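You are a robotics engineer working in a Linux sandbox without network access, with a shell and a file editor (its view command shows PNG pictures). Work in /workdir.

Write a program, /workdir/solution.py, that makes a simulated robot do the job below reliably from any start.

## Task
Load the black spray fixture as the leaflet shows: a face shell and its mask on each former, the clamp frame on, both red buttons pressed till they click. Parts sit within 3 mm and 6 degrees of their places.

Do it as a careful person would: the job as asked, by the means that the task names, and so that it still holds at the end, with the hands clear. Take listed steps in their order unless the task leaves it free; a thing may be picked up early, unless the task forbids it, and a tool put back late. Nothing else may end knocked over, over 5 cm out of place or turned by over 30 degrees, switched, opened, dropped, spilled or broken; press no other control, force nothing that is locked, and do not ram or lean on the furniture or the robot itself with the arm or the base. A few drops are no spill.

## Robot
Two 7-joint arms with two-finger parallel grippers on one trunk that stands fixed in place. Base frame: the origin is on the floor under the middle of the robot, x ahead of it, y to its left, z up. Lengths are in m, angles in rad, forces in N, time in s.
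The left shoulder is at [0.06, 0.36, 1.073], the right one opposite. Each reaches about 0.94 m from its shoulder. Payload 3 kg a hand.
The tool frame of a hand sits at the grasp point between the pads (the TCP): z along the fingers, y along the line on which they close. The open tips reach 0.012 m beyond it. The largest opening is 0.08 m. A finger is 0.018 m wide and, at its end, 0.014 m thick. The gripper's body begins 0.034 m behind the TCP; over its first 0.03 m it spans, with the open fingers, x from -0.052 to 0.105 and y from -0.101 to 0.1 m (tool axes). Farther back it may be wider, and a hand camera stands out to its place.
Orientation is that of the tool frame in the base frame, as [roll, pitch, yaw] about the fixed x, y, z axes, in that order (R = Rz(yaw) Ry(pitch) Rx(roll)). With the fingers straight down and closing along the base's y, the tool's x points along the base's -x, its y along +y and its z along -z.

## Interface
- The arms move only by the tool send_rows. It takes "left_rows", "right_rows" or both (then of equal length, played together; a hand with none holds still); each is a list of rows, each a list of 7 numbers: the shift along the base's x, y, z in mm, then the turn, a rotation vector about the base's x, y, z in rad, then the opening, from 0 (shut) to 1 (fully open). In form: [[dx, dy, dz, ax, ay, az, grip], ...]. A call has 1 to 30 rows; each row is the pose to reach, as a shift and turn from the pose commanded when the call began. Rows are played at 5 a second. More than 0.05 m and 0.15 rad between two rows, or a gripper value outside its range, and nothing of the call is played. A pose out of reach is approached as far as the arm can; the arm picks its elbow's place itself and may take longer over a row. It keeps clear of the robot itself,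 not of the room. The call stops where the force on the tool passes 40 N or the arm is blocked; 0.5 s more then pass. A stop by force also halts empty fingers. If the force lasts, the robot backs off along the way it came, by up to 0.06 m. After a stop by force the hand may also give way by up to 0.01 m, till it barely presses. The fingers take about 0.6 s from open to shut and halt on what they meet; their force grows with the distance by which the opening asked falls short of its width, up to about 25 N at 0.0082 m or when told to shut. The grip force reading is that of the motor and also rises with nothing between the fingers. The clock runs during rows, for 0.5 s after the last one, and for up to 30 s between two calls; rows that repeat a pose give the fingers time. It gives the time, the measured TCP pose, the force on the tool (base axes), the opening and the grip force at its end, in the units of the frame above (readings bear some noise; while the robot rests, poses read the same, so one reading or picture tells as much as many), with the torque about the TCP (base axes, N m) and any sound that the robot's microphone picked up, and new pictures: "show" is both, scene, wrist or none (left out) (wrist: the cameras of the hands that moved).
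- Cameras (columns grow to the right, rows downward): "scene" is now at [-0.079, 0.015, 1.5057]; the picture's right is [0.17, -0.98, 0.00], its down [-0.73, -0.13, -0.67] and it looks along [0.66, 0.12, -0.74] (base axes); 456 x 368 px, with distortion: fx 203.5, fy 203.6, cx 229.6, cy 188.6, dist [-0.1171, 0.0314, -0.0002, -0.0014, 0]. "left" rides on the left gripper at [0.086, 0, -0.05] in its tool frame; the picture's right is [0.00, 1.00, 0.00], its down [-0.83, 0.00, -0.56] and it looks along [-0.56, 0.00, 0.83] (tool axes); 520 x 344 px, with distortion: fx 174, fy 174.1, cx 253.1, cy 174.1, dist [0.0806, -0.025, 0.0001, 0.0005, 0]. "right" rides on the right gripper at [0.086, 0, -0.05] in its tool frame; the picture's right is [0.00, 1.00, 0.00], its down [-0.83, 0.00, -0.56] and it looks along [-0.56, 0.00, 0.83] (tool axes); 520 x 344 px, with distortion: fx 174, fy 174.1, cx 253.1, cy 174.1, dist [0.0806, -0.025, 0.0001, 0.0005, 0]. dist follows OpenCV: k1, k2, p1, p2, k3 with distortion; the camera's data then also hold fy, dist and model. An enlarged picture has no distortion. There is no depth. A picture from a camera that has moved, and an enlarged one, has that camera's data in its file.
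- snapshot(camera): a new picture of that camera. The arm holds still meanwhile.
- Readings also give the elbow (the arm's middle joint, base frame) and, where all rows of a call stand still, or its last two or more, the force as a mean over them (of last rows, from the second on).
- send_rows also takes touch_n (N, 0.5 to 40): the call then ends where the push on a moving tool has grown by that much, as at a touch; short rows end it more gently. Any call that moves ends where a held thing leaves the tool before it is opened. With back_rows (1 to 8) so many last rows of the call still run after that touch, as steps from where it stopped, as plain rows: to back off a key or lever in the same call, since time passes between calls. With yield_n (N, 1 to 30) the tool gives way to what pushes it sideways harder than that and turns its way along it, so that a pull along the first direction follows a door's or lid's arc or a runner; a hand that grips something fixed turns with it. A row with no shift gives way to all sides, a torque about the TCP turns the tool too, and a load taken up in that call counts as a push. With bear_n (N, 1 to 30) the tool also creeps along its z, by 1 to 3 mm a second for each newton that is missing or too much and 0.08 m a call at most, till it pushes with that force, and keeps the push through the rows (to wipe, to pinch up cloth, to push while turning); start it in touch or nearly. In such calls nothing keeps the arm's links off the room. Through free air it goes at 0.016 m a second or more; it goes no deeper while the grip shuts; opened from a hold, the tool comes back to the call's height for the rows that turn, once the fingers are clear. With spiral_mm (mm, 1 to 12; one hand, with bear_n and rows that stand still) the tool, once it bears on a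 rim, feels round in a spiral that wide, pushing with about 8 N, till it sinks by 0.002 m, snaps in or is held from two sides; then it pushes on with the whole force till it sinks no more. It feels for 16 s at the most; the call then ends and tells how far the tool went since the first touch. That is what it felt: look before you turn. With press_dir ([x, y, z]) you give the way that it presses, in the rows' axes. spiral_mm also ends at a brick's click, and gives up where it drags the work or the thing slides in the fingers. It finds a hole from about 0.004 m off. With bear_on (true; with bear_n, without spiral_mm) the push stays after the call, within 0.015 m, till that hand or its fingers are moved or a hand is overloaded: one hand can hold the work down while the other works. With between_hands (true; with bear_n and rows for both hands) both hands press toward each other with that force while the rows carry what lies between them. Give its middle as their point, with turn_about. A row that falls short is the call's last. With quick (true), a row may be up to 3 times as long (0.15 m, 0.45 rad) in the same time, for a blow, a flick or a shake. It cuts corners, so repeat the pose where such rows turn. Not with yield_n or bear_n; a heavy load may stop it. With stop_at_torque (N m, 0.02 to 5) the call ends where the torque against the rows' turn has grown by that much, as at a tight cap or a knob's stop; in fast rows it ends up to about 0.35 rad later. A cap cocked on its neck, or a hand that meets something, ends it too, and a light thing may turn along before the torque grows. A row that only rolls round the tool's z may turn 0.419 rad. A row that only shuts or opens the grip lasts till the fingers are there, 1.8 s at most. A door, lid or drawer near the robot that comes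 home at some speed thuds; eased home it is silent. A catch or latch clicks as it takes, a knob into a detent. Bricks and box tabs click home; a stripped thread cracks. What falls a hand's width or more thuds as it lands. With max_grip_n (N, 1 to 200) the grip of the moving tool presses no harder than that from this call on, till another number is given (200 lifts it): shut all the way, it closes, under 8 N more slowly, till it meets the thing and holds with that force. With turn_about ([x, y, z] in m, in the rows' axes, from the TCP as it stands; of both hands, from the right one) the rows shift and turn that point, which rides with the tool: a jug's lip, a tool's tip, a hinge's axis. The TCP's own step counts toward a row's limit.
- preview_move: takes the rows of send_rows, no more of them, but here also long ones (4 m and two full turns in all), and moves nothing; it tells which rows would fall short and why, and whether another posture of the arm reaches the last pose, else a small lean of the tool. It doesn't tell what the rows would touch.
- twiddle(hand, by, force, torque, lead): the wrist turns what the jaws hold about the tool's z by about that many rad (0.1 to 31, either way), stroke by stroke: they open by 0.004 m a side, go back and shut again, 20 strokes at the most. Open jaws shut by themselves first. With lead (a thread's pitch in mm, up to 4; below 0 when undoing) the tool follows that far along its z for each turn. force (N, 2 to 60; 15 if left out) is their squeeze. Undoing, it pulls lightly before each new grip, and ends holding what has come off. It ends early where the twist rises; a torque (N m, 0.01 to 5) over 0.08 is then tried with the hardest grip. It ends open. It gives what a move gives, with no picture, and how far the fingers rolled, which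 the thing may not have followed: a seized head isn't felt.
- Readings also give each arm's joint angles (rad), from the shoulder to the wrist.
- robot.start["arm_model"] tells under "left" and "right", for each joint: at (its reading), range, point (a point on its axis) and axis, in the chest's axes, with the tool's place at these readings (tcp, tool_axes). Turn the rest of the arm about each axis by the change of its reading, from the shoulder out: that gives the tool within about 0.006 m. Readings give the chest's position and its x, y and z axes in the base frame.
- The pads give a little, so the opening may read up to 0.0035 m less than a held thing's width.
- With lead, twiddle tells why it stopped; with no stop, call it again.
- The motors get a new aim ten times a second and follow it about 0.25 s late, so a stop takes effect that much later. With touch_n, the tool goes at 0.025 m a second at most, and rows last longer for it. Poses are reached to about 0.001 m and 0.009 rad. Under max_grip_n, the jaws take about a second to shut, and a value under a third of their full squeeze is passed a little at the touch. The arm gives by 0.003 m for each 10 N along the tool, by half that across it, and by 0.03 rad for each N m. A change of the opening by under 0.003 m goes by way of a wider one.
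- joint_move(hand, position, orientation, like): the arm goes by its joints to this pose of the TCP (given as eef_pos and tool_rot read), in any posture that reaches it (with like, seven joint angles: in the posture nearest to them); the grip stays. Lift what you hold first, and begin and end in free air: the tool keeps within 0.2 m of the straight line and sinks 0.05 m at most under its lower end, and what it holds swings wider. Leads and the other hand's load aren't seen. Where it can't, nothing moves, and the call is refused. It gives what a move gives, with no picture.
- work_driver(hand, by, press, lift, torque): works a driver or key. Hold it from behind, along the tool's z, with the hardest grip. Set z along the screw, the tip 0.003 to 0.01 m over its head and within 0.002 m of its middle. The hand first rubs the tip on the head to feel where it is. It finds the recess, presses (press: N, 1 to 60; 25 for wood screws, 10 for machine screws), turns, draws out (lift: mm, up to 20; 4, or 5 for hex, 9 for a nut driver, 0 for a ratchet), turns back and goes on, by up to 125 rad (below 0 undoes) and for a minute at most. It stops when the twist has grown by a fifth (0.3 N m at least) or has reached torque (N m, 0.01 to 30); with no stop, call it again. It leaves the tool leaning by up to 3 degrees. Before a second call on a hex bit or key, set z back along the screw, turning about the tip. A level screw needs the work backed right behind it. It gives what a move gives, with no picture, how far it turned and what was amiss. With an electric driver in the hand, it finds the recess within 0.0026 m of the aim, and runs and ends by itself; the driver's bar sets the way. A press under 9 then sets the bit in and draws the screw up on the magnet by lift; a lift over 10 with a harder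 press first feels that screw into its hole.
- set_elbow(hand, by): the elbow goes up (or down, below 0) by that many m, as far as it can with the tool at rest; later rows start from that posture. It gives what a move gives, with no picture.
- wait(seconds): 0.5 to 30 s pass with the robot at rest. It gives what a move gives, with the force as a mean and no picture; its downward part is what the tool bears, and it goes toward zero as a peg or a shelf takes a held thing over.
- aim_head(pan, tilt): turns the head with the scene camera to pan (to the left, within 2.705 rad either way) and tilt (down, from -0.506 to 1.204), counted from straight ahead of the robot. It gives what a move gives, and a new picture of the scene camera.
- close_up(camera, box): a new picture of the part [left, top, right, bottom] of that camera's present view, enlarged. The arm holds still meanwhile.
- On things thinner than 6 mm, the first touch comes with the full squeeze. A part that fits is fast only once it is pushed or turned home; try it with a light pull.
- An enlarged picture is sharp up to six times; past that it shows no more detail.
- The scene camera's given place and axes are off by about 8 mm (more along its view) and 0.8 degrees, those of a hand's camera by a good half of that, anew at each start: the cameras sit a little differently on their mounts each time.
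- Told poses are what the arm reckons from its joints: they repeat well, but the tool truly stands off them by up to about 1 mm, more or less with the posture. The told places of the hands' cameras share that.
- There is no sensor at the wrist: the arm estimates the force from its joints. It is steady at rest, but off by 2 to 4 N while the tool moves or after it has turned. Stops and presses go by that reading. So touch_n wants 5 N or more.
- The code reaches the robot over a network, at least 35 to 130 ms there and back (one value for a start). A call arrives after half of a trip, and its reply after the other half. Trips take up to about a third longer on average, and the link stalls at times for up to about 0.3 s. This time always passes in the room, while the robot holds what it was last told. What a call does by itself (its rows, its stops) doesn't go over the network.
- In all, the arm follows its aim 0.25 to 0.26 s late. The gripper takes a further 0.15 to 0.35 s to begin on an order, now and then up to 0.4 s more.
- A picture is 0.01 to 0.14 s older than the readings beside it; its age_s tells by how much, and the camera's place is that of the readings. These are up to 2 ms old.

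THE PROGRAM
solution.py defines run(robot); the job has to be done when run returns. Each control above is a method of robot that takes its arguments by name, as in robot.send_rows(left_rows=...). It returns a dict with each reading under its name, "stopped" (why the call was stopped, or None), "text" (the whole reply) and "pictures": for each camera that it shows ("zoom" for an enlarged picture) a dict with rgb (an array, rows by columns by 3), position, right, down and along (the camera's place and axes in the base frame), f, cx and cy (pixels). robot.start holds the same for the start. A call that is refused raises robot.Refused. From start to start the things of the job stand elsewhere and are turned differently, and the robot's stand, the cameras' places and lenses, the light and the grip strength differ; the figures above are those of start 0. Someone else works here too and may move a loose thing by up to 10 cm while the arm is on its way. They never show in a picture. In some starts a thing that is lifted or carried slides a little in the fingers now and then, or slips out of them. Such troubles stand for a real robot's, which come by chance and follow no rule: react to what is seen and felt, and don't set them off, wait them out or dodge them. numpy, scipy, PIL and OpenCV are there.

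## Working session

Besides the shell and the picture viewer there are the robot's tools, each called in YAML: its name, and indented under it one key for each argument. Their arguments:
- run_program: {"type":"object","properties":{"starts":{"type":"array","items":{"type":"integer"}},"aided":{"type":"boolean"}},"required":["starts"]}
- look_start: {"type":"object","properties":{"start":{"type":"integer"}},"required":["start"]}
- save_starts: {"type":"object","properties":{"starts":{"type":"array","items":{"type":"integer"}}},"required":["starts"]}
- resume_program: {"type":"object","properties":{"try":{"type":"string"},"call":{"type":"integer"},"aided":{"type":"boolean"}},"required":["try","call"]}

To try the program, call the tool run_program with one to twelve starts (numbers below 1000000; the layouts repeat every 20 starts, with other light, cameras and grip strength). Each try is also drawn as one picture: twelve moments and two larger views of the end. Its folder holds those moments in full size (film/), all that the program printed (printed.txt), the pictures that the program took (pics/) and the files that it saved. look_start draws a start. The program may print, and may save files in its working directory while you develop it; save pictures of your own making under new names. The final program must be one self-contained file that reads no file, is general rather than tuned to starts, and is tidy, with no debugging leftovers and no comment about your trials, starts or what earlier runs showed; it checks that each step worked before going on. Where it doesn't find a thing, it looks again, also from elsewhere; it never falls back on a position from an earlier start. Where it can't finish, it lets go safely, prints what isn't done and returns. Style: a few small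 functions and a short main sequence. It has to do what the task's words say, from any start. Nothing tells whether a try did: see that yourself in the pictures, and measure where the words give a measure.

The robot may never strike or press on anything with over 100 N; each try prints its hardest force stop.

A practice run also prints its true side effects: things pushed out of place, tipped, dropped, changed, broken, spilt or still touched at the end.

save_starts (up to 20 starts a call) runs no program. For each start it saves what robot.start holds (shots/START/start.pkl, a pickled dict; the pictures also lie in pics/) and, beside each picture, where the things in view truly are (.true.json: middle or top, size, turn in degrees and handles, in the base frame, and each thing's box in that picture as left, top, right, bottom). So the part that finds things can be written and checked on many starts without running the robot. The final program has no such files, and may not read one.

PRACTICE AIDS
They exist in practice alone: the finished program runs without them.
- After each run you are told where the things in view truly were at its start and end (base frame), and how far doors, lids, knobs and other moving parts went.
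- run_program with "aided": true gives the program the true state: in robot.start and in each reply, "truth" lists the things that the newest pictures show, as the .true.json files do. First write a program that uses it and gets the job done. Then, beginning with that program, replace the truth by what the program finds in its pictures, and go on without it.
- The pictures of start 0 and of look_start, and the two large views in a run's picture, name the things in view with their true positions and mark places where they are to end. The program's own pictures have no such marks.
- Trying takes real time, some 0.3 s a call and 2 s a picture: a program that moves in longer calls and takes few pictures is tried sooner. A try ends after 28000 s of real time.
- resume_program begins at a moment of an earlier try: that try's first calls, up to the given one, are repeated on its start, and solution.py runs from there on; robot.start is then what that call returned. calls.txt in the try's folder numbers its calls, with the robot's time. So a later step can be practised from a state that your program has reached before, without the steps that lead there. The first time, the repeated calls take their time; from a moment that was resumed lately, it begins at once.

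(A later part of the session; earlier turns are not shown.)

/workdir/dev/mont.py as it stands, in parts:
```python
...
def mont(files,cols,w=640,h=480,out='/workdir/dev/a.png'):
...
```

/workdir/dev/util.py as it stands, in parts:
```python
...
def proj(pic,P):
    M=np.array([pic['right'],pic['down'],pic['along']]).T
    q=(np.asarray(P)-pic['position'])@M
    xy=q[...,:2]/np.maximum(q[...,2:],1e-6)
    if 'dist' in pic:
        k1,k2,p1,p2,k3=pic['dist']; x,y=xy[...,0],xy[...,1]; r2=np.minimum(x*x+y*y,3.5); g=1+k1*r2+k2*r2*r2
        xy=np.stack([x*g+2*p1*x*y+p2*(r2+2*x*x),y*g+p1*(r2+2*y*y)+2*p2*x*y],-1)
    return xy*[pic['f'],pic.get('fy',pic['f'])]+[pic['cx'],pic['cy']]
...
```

run_program:
  starts: [17]

```text
start 17: the program ran to its end; ended at 100 s after 100 calls; force stops 0; side effects: none; picture: runs/004_start17/film.png
truly, at the start (base frame, m): white face shell middle [0.475, -0.165, 0.762], turned -1.0 degrees; brass eye mask middle [0.623, 0.358, 0.765], turned -82.0 degrees; white face shell middle [0.458, -0.232, 0.762], turned -105.0 degrees; brass eye mask middle [0.734, 0.452, 0.765], turned -87.0 degrees; white face shell middle [0.54, -0.163, 0.762], turned -98.0 degrees; steel mouth mask middle [0.616, 0.442, 0.765], turned -88.0 degrees; white face shell middle [0.54, -0.232, 0.762], turned -70.0 degrees; steel mouth mask middle [0.741, 0.368, 0.765], turned -83.0 degrees; blue clamp frame middle [0.744, 0.089, 0.769], turned -89.0 degrees; red clamp button middle [0.632, -0.204, 0.761], turned 64.0 degrees; red clamp button middle [0.628, -0.085, 0.761], turned -44.0 degrees; wooden rest middle [0.744, 0.089, 0.756], turned -89.0 degrees; steel paint mask with 9 windows middle [0.4, 0.2, 0.76], turned -104.0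 degrees; tray of face masks middle [0.679, 0.405, 0.757], turned -85.0 degrees; tray of face shells middle [0.5, -0.198, 0.757], turned -90.0 degrees; steel paint mask with 15 windows middle [0.41, 0.45, 0.761], turned -84.0 degrees
truly, at the end (base frame, m): white face shell middle [0.475, -0.165, 0.762], turned -1.0 degrees; brass eye mask middle [0.623, 0.358, 0.765], turned -82.0 degrees; white face shell middle [0.458, -0.232, 0.762], turned -105.0 degrees; brass eye mask middle [0.734, 0.452, 0.765], turned -87.0 degrees; white face shell middle [0.54, -0.163, 0.762], turned -98.0 degrees; steel mouth mask middle [0.616, 0.442, 0.765], turned -88.0 degrees; white face shell middle [0.54, -0.232, 0.762], turned -70.0 degrees; steel mouth mask middle [0.741, 0.368, 0.765], turned -83.0 degrees; blue clamp frame middle [0.744, 0.089, 0.769], turned -89.0 degrees; red clamp button middle [0.628, -0.085, 0.761], turned -44.0 degrees; steel paint mask with 9 windows middle [0.4, 0.2, 0.76], turned -104.0 degrees; tray of face shells middle [0.5, -0.198, 0.757], turned -90.0 degrees; steel paint mask with 15 windows middle [0.41, 0.45, 0.761], turned -84.0 degrees; tray of face masks middle [0.679, 0.405, 0.757], turned -85.0 degrees; wooden rest middle [0.744, 0.089, 0.756], turned -89.0 degrees; red stop button of the right fume booth middle [0.508, 0.598, 0.985], slid to -0.0 (shut 0.0, open 0.004)
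truly, parts that move: green start button of the right fume booth slides from 0 (shut) to 4 (open) mm: -0 at the start, -0 to -0 on the way, -0 at the end; fan speed knob of the right fume booth turns from 0 (shut) to 120 (open) degrees: 0 at the start, 0 to 0 on the way, 0 at the end; red stop button of the right fume booth slides from 0 (shut) to 4 (open) mm: -0 at the start, -0 to -0 on the way, -0 at the end

left [0.586 0.092 0.92 ] [ 0.1  0.2 -0.3] [ 0.11 -0.24 -0.2 ] [0.508, 0.319, -0.037, 2.061, 0.01, 0.759, 1.761] None
left [0.568 0.092 0.92 ] [10.4  0.6  0.4] [ 5.000e-02  1.200e-01 -7.549e+01] [1.679, 1.627, -1.716, 1.974, 1.564, 1.726, 2.073] None
left [0.626 0.105 0.92 ] [-0.5  0.6 -0.4] [0.03 0.11 0.03] [1.546, 1.314, -1.525, 1.838, 1.333, 1.463, -0.274] None
left [0.71  0.229 0.88 ] [-0.3  0.1 -0.4] [0.03 0.11 0.03] [1.194, 1.374, -1.449, 1.665, 1.384, 1.435, -0.445] None
left [0.76  0.249 0.88 ] [ 0.2 -0.1 -0.2] [ 0.19 -0.04 -0.08] [1.016, 1.424, -1.456, 1.44, 1.408, 1.475, 0.492] None
left [ 0.71  -0.051  0.88 ] [-0.3  0.1  0.3] [-0.09  0.11  0.03] [1.182, 1.442, -1.408, 1.051, 1.379, 1.496, 0.148] None
left [ 0.748 -0.056  0.88 ] [ 0.2  0.2 -0.2] [-0.22  0.09 -0.03] [0.871, 1.463, -1.297, 0.574, 1.286, 1.515, -0.579] None
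left [0.626 0.105 0.92 ] [ 0.2 -0.6  0.4] [ 0.21  0.23 -0.09] [1.545, 1.33, -1.536, 1.831, 1.34, 1.477, -0.272] None
left [0.655 0.4   0.87 ] [-0.4  0.2  0. ] [ 0.09 -0.17  0.21] [1.112, 1.361, -1.464, 1.943, 1.414, 1.395, -0.805] None
left [0.505 0.4   0.85 ] [ 0.4 -0.1 -0.5] [0.03 0.   0.09] [1.452, 1.33, -1.482, 2.447, 1.482, 1.33, -0.972] None
left [0.626 0.404 0.87 ] [0.2 0.2 0.4] [ 0.17  0.02 -0.14] [1.176, 1.4, -1.499, 2.046, 1.449, 1.428, 0.644] None
left [0.618 0.284 0.85 ] [-0.3  0.1  0.6] [-0.29 -0.07 -0.02] [1.393, 1.414, -1.466, 2.063, 1.485, 1.408, 0.845] None
left [0.599 0.334 0.85 ] [-0.2 -0.1  0. ] [-0.14 -0.15 -0.02] [1.363, 1.386, -1.461, 2.145, 1.477, 1.379, 0.038] None
right [ 0.564 -0.164  0.87 ] [ 0.5  0.7 -0.7] [-0.02  0.   -0.02] [0.148, 0.307, 0.218, 2.255, -0.119, 0.59, 0.456] None
right [ 0.434 -0.164  0.85 ] [ 0.1 -0.9  0.2] [-0.02  0.   -0.02] [0.194, 0.093, 0.276, 2.66, -0.066, 0.393, 0.529] None
right [ 0.509 -0.138  0.87 ] [-0.1  0.9  0.6] [-0.1   0.16 -0.08] [0.033, 0.229, 0.412, 2.391, -0.175, 0.548, -0.915] None
right [ 0.504 -0.151  0.87 ] [ 0.4 -0.6 -0.7] [0.12 0.01 0.25] [0.389, 0.187, 0.049, 2.433, -0.016, 0.52, 1.747] None
right [ 0.502 -0.162  0.87 ] [0.5 6.8 0.3] [ 0.33  0.07 64.55] [1.805, 0.803, -1.342, 2.354, 1.079, 0.925, 2.068] None
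right [0.626 0.065 0.9  ] [ 0.1 -0.4 -0.1] [ 0.38 -0.11 -0.09] [1.248, 0.86, -0.799, 1.504, 0.677, 1.063, 0.29] None
right [0.586 0.052 0.92 ] [ 0.8 -0.1  0.5] [-0.28 -0.14 -0.19] [1.216, 0.635, -0.649, 1.705, 0.449, 0.956, -0.899] None
right [0.604 0.043 0.92 ] [-0.8  0.2  0. ] [ 0.01 -0.24 -0.03] [1.435, 0.859, -1.012, 1.641, 0.799, 1.103, 1.197] None
```

```bash
cd /workdir; head -5 runs/004_start17/printed.txt; python3 -c "
import sys; sys.path.insert(0,'dev')
from util import *; from mont import mont
log=pickle.load(open('runs/004_start17/log.pkl','rb'))
print([(i,e['name']) for i,e in enumerate(log)])
mont([e['pic']['rgb'][...,::-1].copy() for e in log if e['name']=='hand'],2,900,600)
mont([e['pic']['rgb'][...,::-1].copy() for e in log if e['name'] in('brass','steel','frame')],5,400,267,'dev/b.png')
"
```

```text
left [0.646 0.105 0.9  ] [-0.3  0.1 -0.7] [ 0.03 -0.   -0.03] [0.305, 0.48, 0.113, 1.868, -0.073, 0.799, 0.457] None
left [0.516 0.105 0.87 ] [0.4 0.3 0.6] [ 0.03 -0.   -0.03] [0.358, 0.258, 0.147, 2.321, -0.07, 0.565, 0.559] None
left [0.586 0.118 0.92 ] [ 0.  -0.4  0.2] [0.21 0.08 0.31] [0.133, 0.304, 0.305, 2.1, -0.134, 0.757, -0.771] None
left [0.586 0.092 0.92 ] [ 0.1  0.2 -0.3] [ 0.11 -0.24 -0.2 ] [0.508, 0.319, -0.037, 2.061, 0.01, 0.759, 1.761] None
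left [0.568 0.092 0.92 ] [10.4  0.6  0.4] [ 5.000e-02  1.200e-01 -7.549e+01] [1.679, 1.627, -1.716, 1.974, 1.564, 1.726, 2.073] None
[(0, 'fixw'), (1, 'fix'), (2, 'fix'), (3, 'fix'), (4, 'fixw'), (5, 'fix'), (6, 'fix'), (7, 'fix'), (8, 'fixw'), (9, 'fix'), (10, 'fix'), (11, 'fix'), (12, 'fixw'), (13, 'fix'), (14, 'fix'), (15, 'fix'), (16, 'fixw'), (17, 'fix'), (18, 'fix'), (19, 'fix'), (20, 'frame'), (21, 'frame'), (22, 'frame'), (23, 'frame'), (24, 'frame'), (25, 'frame'), (26, 'frame'), (27, 'frame'), (28, 'brass'), (29, 'steel'), (30, 'brass'), (31, 'steel'), (32, 'brass'), (33, 'steel'), (34, 'brass'), (35, 'steel'), (36, 'brass'), (37, 'steel'), (38, 'shellA'), (39, 'shellB'), (40, 'button'), (41, 'shellA'), (42, 'shellB'), (43, 'button'), (44, 'shellA'), (45, 'shellB'), (46, 'button'), (47, 'shellA'), (48, 'shellB'), (49, 'button'), (50, 'shellA'), (51, 'shellB'), (52, 'button'), (53, 'fix'), (54, 'fix'), (55, 'fix'), (56, 'fix'), (57, 'fix'), (58, 'fix'), (59, 'fix'), (60, 'fix'), (61, 'fix'), (62, 'hand'), (63, 'hand'), (64, 'hand'), (65, 'hand')]
```

View /workdir/dev/a.png

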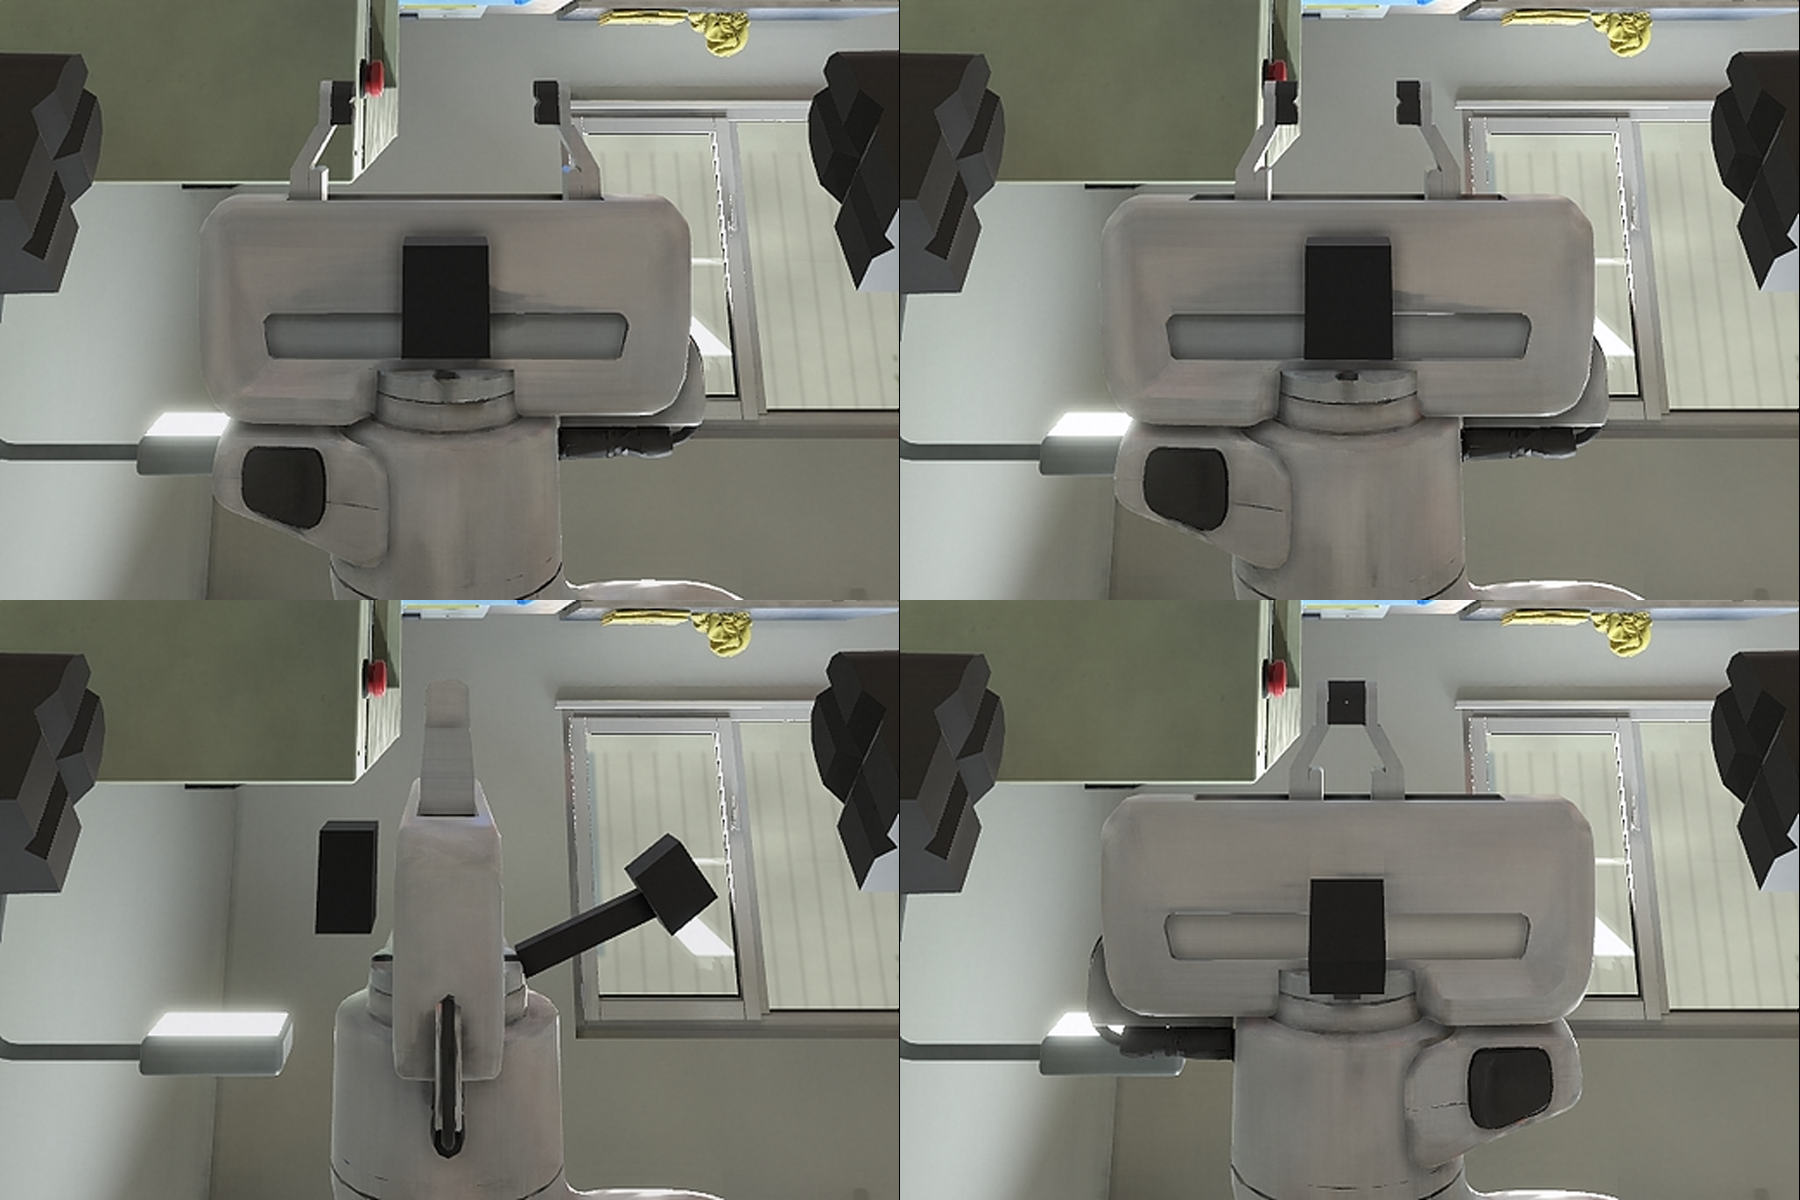

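View /workdir/dev/b.png

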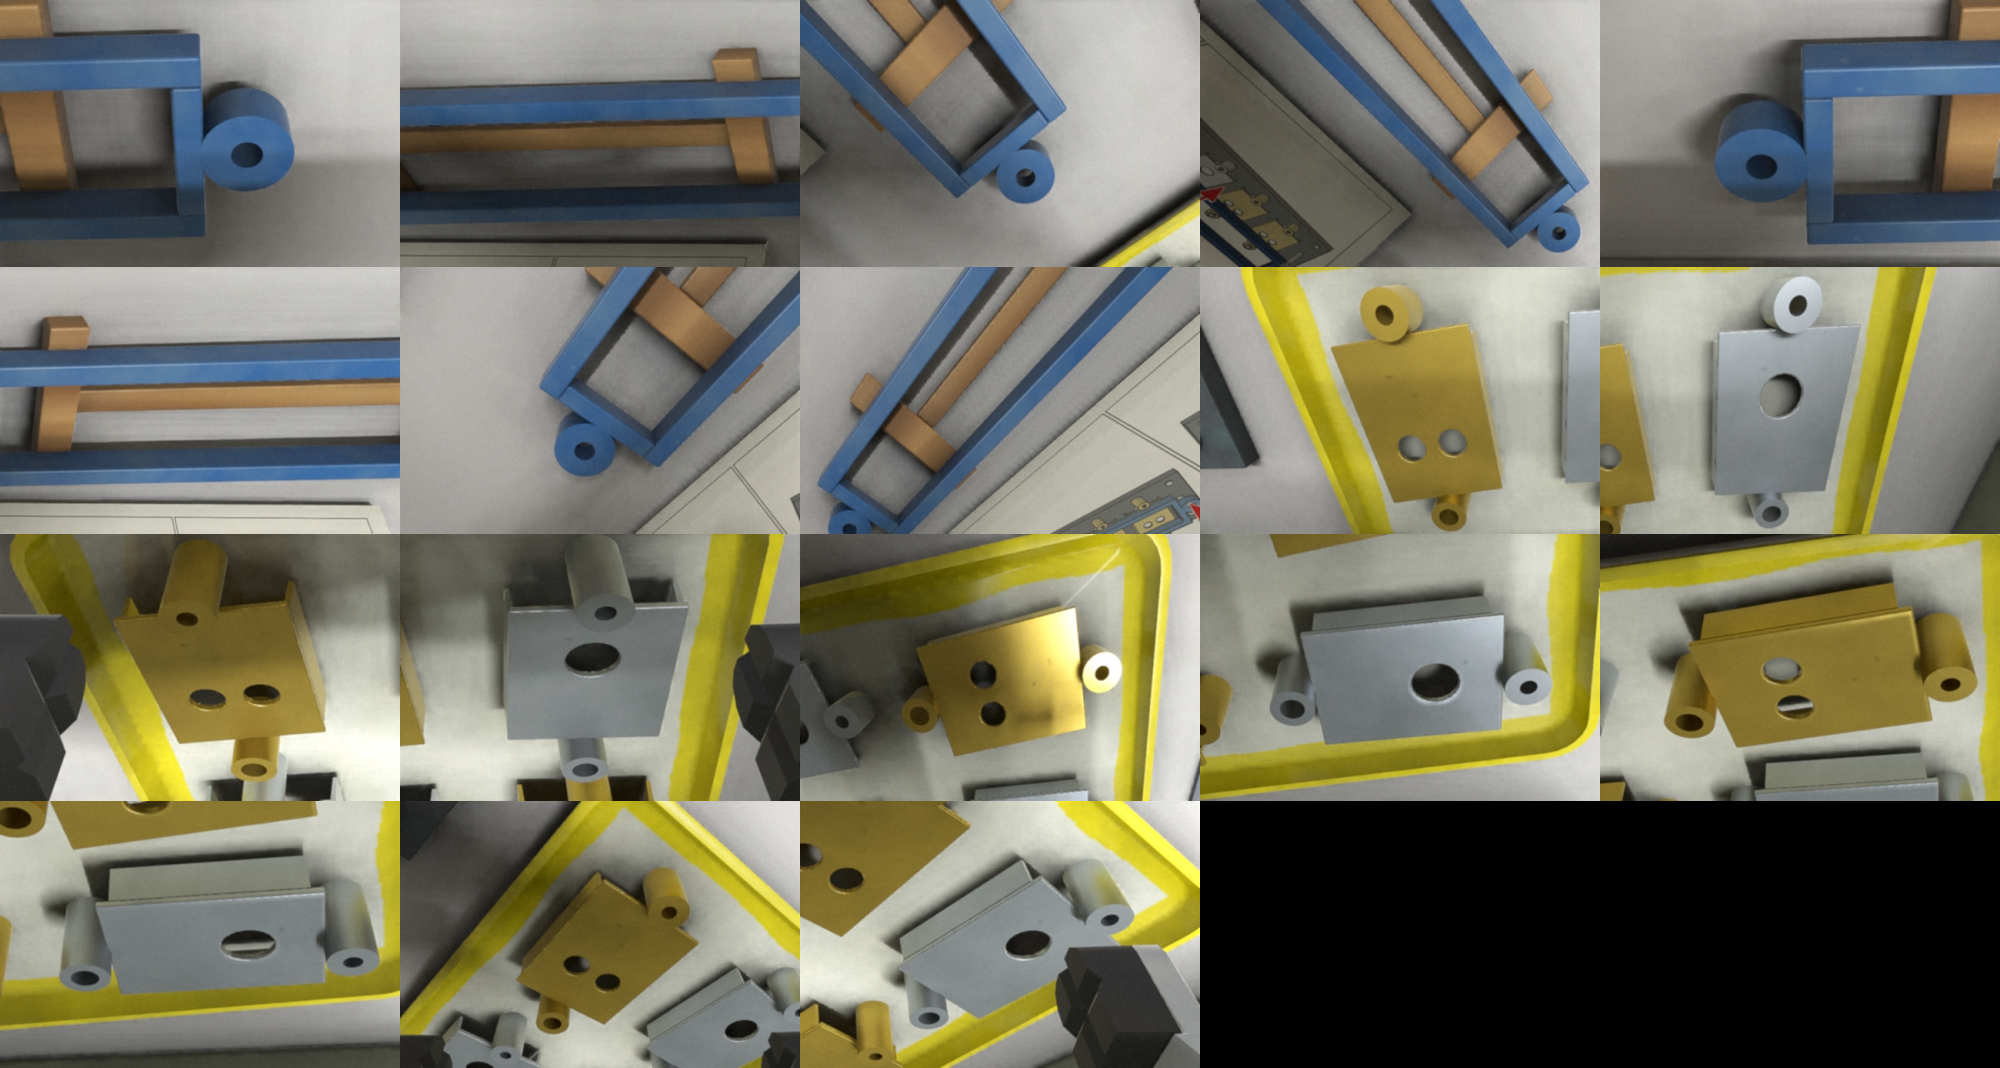

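```bash
cd /workdir; python3 -c "
import sys; sys.path.insert(0,'dev')
from util import *; from mont import mont
log=pickle.load(open('runs/004_start17/log.pkl','rb'))
mont([log[i]['pic']['rgb'][...,::-1].copy() for i in (1,5,7,9,11,58,41,42,47,48,46,49)],3,660,440)
"
```

```text
(no output)
```

View /workdir/dev/a.png

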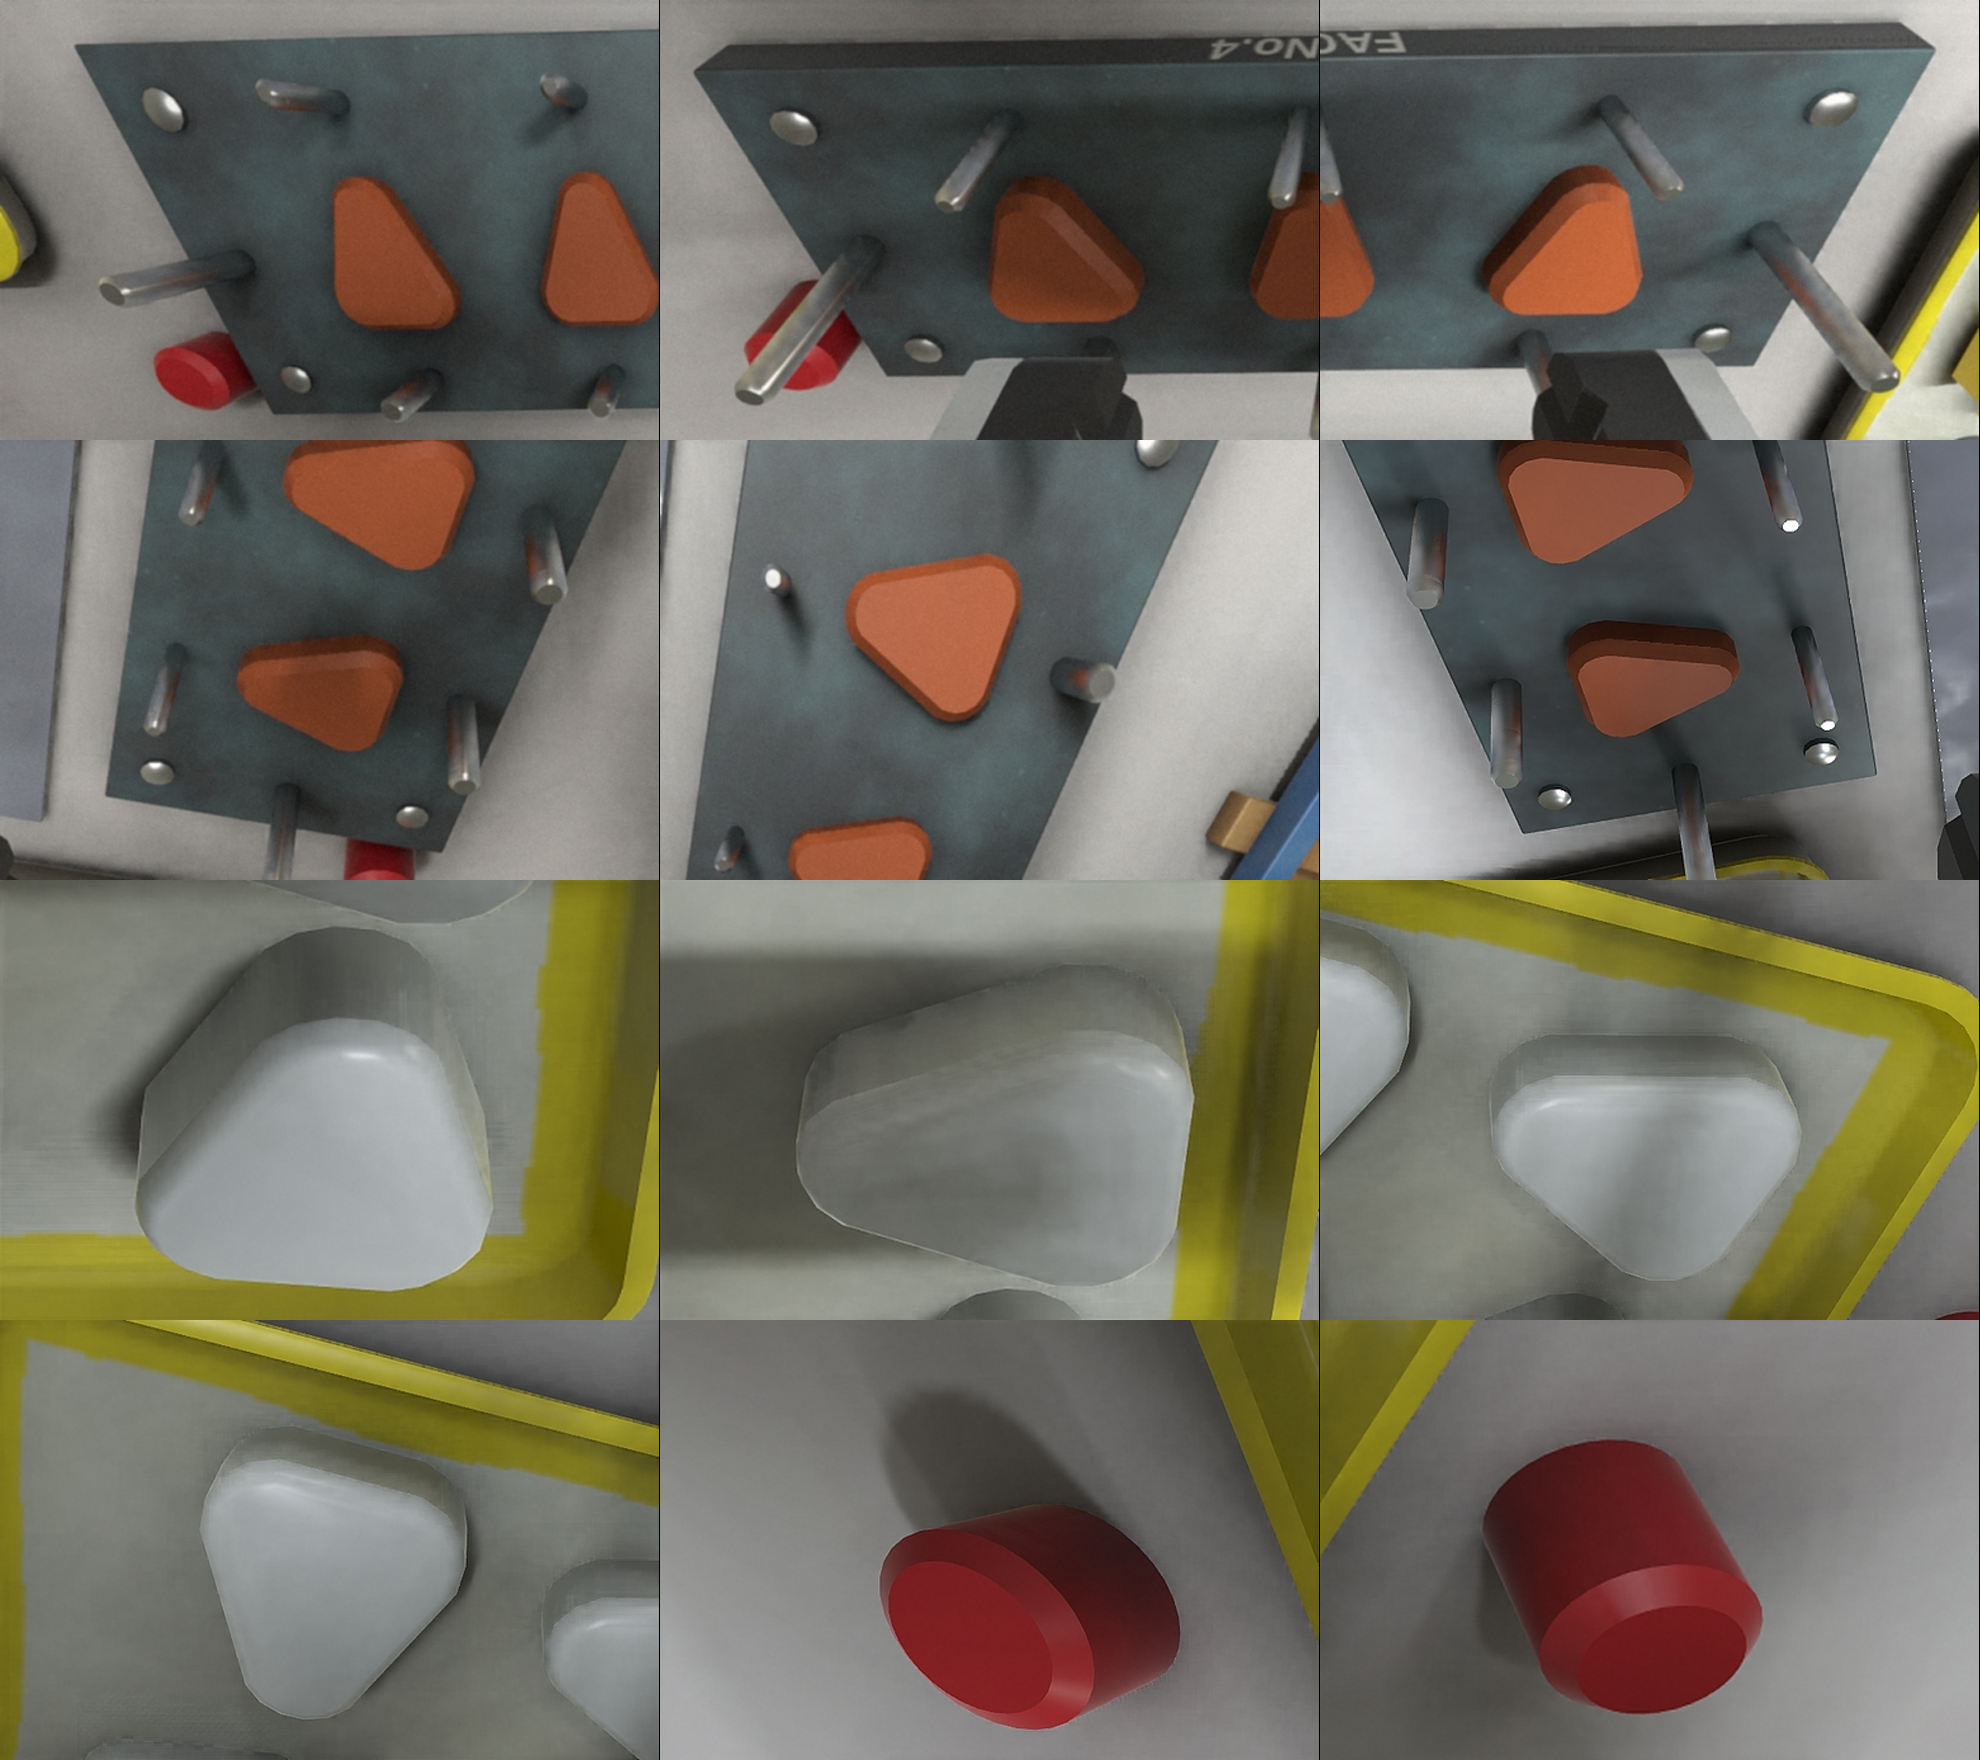

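```bash
cd /workdir; cat > dev/vis0.py <<'E'
import numpy as np, cv2
from scipy.spatial import ConvexHull
from scipy.spatial.transform import Rotation
from scipy.ndimage import gaussian_filter1d

def pose(p=(0,0,0), yaw=0.0, tilt=(0,0)):
    T=np.eye(4); T[:3,3]=p
    T[:3,:3]=(Rotation.from_rotvec([tilt[0],tilt[1],0])*Rotation.from_rotvec([0,0,yaw])).as_matrix()
    return T
def nudge(v):
    T=np.eye(4); T[:3,3]=v[:3]; T[:3,:3]=Rotation.from_rotvec(v[3:6]).as_matrix(); return T
inv=np.linalg.inv
def apply(T,P): return np.asarray(P)@T[:3,:3].T+T[:3,3]
def unit(v): return v/(np.linalg.norm(v,axis=-1,keepdims=True)+1e-12)

def circle(r,x=0,y=0,n=24):
    a=np.arange(n)*2*np.pi/n
    return np.c_[x+r*np.cos(a),y+r*np.sin(a)]
def rect(x0,x1,y0,y1): return np.array([[x0,y0],[x1,y0],[x1,y1],[x0,y1]],float)
def face(r,a,b,c,y=0):
    s=np.arctan2(b,a+c)
    arcs=[((a,b),0,np.pi/2+s),((-c,0),np.pi/2+s,1.5*np.pi-s),((a,-b),1.5*np.pi-s,2*np.pi)]
    return np.array([[cx+r*np.cos(t),y+cy+r*np.sin(t)] for (cx,cy),t0,t1 in arcs for t in np.linspace(t0,t1,7)])
def solid(*layers):
    return np.array([np.c_[o,np.full(len(o),z)] for o,z in layers])/1000
def prism(o,z0,z1): return solid((o,z0),(o,z1))
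def peg(r,x,y,z0,h,cr,cz): return solid((circle(r,x,y),z0),(circle(r,x,y),h-cz),(circle(r-cr,x,y),h))

class Model:
    def __init__(s,solids,marks=(),like=None,step=0.002):
        E=[]
        for k,S in enumerate(list(solids)+list(marks)):
            nxt=np.roll(S,-1,1); up=np.broadcast_to([0,0,1.],S[:1].shape)
            side=unit(np.cross(nxt[:-1]-S[:-1]+nxt[1:]-S[1:],S[1:]-S[:-1]))
            N=np.concatenate([-up if len(S)>1 else up,side,up])
            for a,b,n1,n2,sharp in ((S,nxt,N[:-1],N[1:],True),(S[:-1],S[1:],side,np.roll(side,1,1),S.shape[1]==4)):
                a,b,n1,n2=(v.reshape(-1,3) for v in (a,b,n1,n2))
                E.append(np.c_[a,b,n1,n2,np.full(len(a),sharp),np.full(len(a),k)])
        E=np.vstack(E)
        s.count=like.count if like else np.ceil(np.linalg.norm(E[:,3:6]-E[:,:3],axis=1)/step).astype(int).clip(1)
        t=np.concatenate([(np.arange(c)+.5)/c for c in s.count])[:,None]
        E=np.repeat(E,s.count,0)
        s.P=E[:,:3]*(1-t)+E[:,3:6]*t; s.T=unit(E[:,3:6]-E[:,:3]); s.n1=E[:,6:9]; s.n2=E[:,9:12]; s.sharp=E[:,12]>0; s.owner=E[:,13].astype(int)
        s.solids=solids
        s.hulls=None if like else [np.unique(ConvexHull(S.reshape(-1,3)).equations.round(7),axis=0) for S in solids]
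    def hides(s,eye,P,owner=None):
        out=np.zeros(len(P),bool)
        for k,H in enumerate(s.hulls):
            d0=H[:,:3]@eye+H[:,3]+1e-4; d1=P@H[:,:3].T+H[:,3]+1e-4
            t=d0/(d0-d1+1e-15)
            enter=np.where(d0>d1,t,-np.inf).max(1); leave=np.where(d0<=d1,t,np.inf).min(1)
            out|=(np.maximum(enter,0)<np.minimum(leave,1))&(owner!=k)
        return out
    def seen(s,eye):
        to=unit(eye-s.P); f1=(s.n1*to).sum(1); f2=(s.n2*to).sum(1)
        i=np.flatnonzero(((f1>0)!=(f2>0))|((f1>0)&s.sharp))
        return i[~s.hides(eye,s.P[i],s.owner[i])]

class View:
    def __init__(s,pic):
        s.rgb=pic['rgb']; s.log=np.log(s.rgb.astype(np.float32)+12)
        s.f=np.array([pic['f'],pic.get('fy',pic['f'])]); s.c=np.array([pic['cx'],pic['cy']]); s.dist=pic.get('dist',np.zeros(5))
        s.told=np.eye(4); s.told[:3,3]=pic['position']
        s.told[:3,:3]=Rotation.from_matrix(np.array([pic['right'],pic['down'],pic['along']]).T).as_matrix()
    def pix(s,Q):
        xy=Q[...,:2]/np.maximum(Q[...,2:],1e-4); k1,k2,p1,p2,_=s.dist
        r2=np.minimum((xy**2).sum(-1,keepdims=True),3.5)
        xy=xy*(1+k1*r2+k2*r2*r2+2*(xy@[p2,p1])[...,None])+r2*[p2,p1]
        return xy*s.f+s.c
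    def inside(s,uv,m=3): return ((uv>m)&(uv<np.array(s.rgb.shape[1::-1])-1-m)).all(-1)

def find_edges(v,model,T,reach):
    """T: camera from model."""
    i=model.seen(inv(T)[:3,3]); Q=apply(T,model.P[i]); uv=v.pix(Q)
    ok=v.inside(uv); i,Q,uv=i[ok],Q[ok],uv[ok]
    if len(i)<3: return None
    tan=unit(v.pix(Q+1e-4*model.T[i]@T[:3,:3].T)-uv); nrm=tan[:,::-1]*[1,-1]
    px=Q[:,2]/v.f[0]
    K=int(np.clip(reach/np.median(px),4,40)); ks=np.arange(-K-1,K+2)
    pts=(uv[:,None,None]+ks[:,None,None]*nrm[:,None,None]+np.arange(-3,4,1.5)[:,None]*tan[:,None,None]).astype(np.float32)
    flat=pts.reshape(len(i),-1,2)
    prof=cv2.remap(v.log,flat[...,0],flat[...,1],cv2.INTER_LINEAR,borderMode=cv2.BORDER_REPLICATE).reshape(len(i),len(ks),-1,3).mean(2)
    g=np.linalg.norm(gaussian_filter1d(prof,0.9,1,order=1,mode='nearest'),axis=2)
    a,b,c=g[:,:-2],g[:,1:-1],g[:,2:]
    off=ks[1:-1]+np.clip(0.5*(a-c)/(a-2*b+c-1e-9),-.5,.5)
    strength=((b>a)&(b>=c))*b*b/(b*b+0.03**2)
    return dict(i=i,uv=uv,nrm=nrm,px=px,off=off*px[:,None],strength=strength)

def fit(terms,x0,sigma,widths=(2,1.2,.7,.4,.3),verbose=False):
    """terms(x, models) -> list of (view, model, camera-from-model)."""
    x=np.array(x0,float); sigma=np.array(sigma,float)
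    for w in np.array(widths)/1000:
        base=terms(x,None)
        found=[find_edges(v,m,T,2.5*w) for v,m,T in base]
        def shift(ts): return np.concatenate([((v.pix(apply(T,m.P[e['i']]))-e['uv'])*e['nrm']).sum(1)*e['px'] for (v,m,T),e in zip(ts,found) if e])
        J=np.array([shift(terms(x+d,base))/1e-5 for d in 1e-5*np.eye(len(x))]).T
        K=max(e['off'].shape[1] for e in found if e)
        off,st=(np.vstack([np.pad(e[k],((0,0),(0,K-e[k].shape[1]))) for e in found if e]) for k in ('off','strength'))
        ww=np.maximum(w,0.7*np.concatenate([e['px'] for e in found if e]))[:,None]
        dx=np.zeros(len(x))
        for _ in range(8):
            p=st*np.exp(-.5*((off-(J@dx)[:,None])/ww)**2); tot=p.sum(1)
            aim=(p*off).sum(1)/(tot+1e-9); wt=tot/(tot+0.2)/ww[:,0]**2/4
            H=(J.T*wt)@J+np.diag(sigma**-2.)
            dx=np.linalg.solve(H,(J.T*wt)@aim-(x+dx*0-x0)/sigma**2)
        x+=dx
        if verbose: print('w',w,'n',len(aim),'support %.2f'%np.mean(tot/(tot+.2)),'rms mm %.3f'%(1000*np.sqrt(np.average((aim-J@dx)**2,weights=wt))))
    return x,np.sqrt(np.diag(inv(H))),np.mean(tot/(tot+.2))

def draw(v,items,scale=2):
    im=cv2.resize(v.rgb[...,::-1],None,fx=scale,fy=scale,interpolation=cv2.INTER_CUBIC)
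    for m,T in items:
        i=m.seen(inv(T)[:3,3])
        for u in v.pix(apply(T,m.P[i])):
            if abs(u).max()<3000: cv2.circle(im,tuple(np.round(((u+.5)*scale-.5)*16).astype(int)),20,(0,255,0),-1,cv2.LINE_AA,4)
    return im
E
cat > dev/fitfix.py <<'E'
import sys; sys.path.insert(0,'/workdir/dev')
from vis0 import *; from mont import mont; import pickle
np.set_printoptions(precision=2,suppress=True,linewidth=160)
log=pickle.load(open('/workdir/runs/004_start17/log.pkl','rb'))
par=dict(hx=55,hy=170,th=12,r=8,a=14,b=11,c=14,h=11,cz=3,cr=2.5,pitch=70,x1=41,x2=41,r1=3.5,r2=2.5,h1=30,h2=30,pc=0.8,pz=3,py=153,r3=4,h3=48,pc3=1,pz3=3)
names=list(par)
def build(v,like=None):
    d=dict(zip(names,v)); g=type('g',(),d)
    S=[prism(rect(-g.hx,g.hx,-g.hy,g.hy),-g.th,0)]
    for k in (-1.5,-.5,.5,1.5):
        y=k*g.pitch
        S+=[solid((face(g.r,g.a,g.b,g.c,y),0),(face(g.r,g.a,g.b,g.c,y),g.h-g.cz),(face(g.r-g.cr,g.a,g.b,g.c,y),g.h)),
            peg(g.r1,g.x1,y,0,g.h1,g.pc,g.pz),peg(g.r2,-g.x2,y,0,g.h2,g.pc,g.pz)]
    S+=[peg(g.r3,0,s*g.py,0,g.h3,g.pc3,g.pz3) for s in (-1,1)]
    return Model(S,like=like)
if __name__=='__main__':
    vs=[(View(e['pic']),e['side'],i) for i,e in enumerate(log) if e['name'] in('fix','fixw') and not 16<=i<20]
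    p0=np.array(list(par.values()),float); M=build(p0)
    def terms(x,base,M=M,vs=vs):
        F=pose(x[:3],x[3],x[4:6])
        return [(v,M,inv(v.told@nudge(x[6:12] if s=='left' else x[12:18]))@F) for v,s,i in vs]
    x0=np.r_[0.59,0.11,0.762,0,0,0,np.zeros(12)]
    sg=np.r_[.02,.02,.002,.02,.001,.001,[.006]*3,[.01]*3,[.006]*3,[.01]*3]
    x,sd,sup=fit(terms,x0,sg,(6,5,4,3,3,2,2,1.5,1,1),True); print(x*1000)
    def terms2(x,base):
        return terms(x,None,build(x[18:]*1000,base[0][1] if base else None),[v for v in vs if log[v[2]]['name']=='fix'])
    x,sd,sup=fit(terms2,np.r_[x,p0/1000],np.r_[sg,np.full(len(p0),.004)],(2,1.5,1,1,.7,.5,.4,.3,.3),True)
    print(x[:18]*1000); print({n:round(float(a*1000),2) for n,a in zip(names,x[18:])})
    pickle.dump(x,open('/workdir/dev/fixfit.pkl','wb'))
    ts=terms2(x,None)
    mont([draw(ts[k][0],[ts[k][1:]]) for k in (0,3,5,6,8,17)],2,1000,667)
E
time python3 dev/fitfix.py
```

```text
w 0.006 n 26793 support 0.90 rms mm 1.719
w 0.005 n 26849 support 0.91 rms mm 1.371
w 0.004 n 27250 support 0.90 rms mm 1.148
w 0.003 n 27280 support 0.88 rms mm 0.947
w 0.003 n 27249 support 0.88 rms mm 0.943
w 0.002 n 27229 support 0.85 rms mm 0.778
w 0.002 n 27190 support 0.85 rms mm 0.775
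w 0.0015 n 27194 support 0.82 rms mm 0.709
w 0.001 n 27166 support 0.75 rms mm 0.625
w 0.001 n 27136 support 0.75 rms mm 0.624
[589.77 100.08 761.88   4.51  -1.56  -1.26  -0.66  -0.22   1.47  -3.31  -9.25  11.85  -3.48  -4.07  -7.17  -0.09   9.49   0.66]
w 0.002 n 19339 support 0.88 rms mm 0.389
w 0.0015 n 18735 support 0.87 rms mm 0.309
w 0.001 n 19111 support 0.85 rms mm 0.271
w 0.001 n 19312 support 0.85 rms mm 0.270
w 0.0007 n 19274 support 0.82 rms mm 0.260
w 0.0005 n 19379 support 0.79 rms mm 0.255
w 0.0004 n 19358 support 0.76 rms mm 0.244
w 0.0003 n 19348 support 0.72 rms mm 0.226
w 0.0003 n 19238 support 0.72 rms mm 0.226
[590.27 100.11 760.12   3.49  -1.41   1.37  -0.38  -1.36   5.7   -1.55 -11.35  12.71  -2.19  -7.24  -2.41  -5.71   3.91  -0.67]
{'hx': 54.48, 'hy': 168.52, 'th': 12.15, 'r': 9.59, 'a': 11.34, 'b': 9.58, 'c': 13.3, 'h': 10.02, 'cz': 3.74, 'cr': 2.49, 'pitch': 67.73, 'x1': 40.94, 'x2': 40.75, 'r1': 4.15, 'r2': 2.79, 'h1': 30.0, 'h2': 29.72, 'pc': 1.26, 'pz': 3.61, 'py': 151.19, 'r3': 3.95, 'h3': 44.9, 'pc3': 1.26, 'pz3': 1.48}
real	0m11.955s
user	0m14.767s
sys	0m0.332s
```

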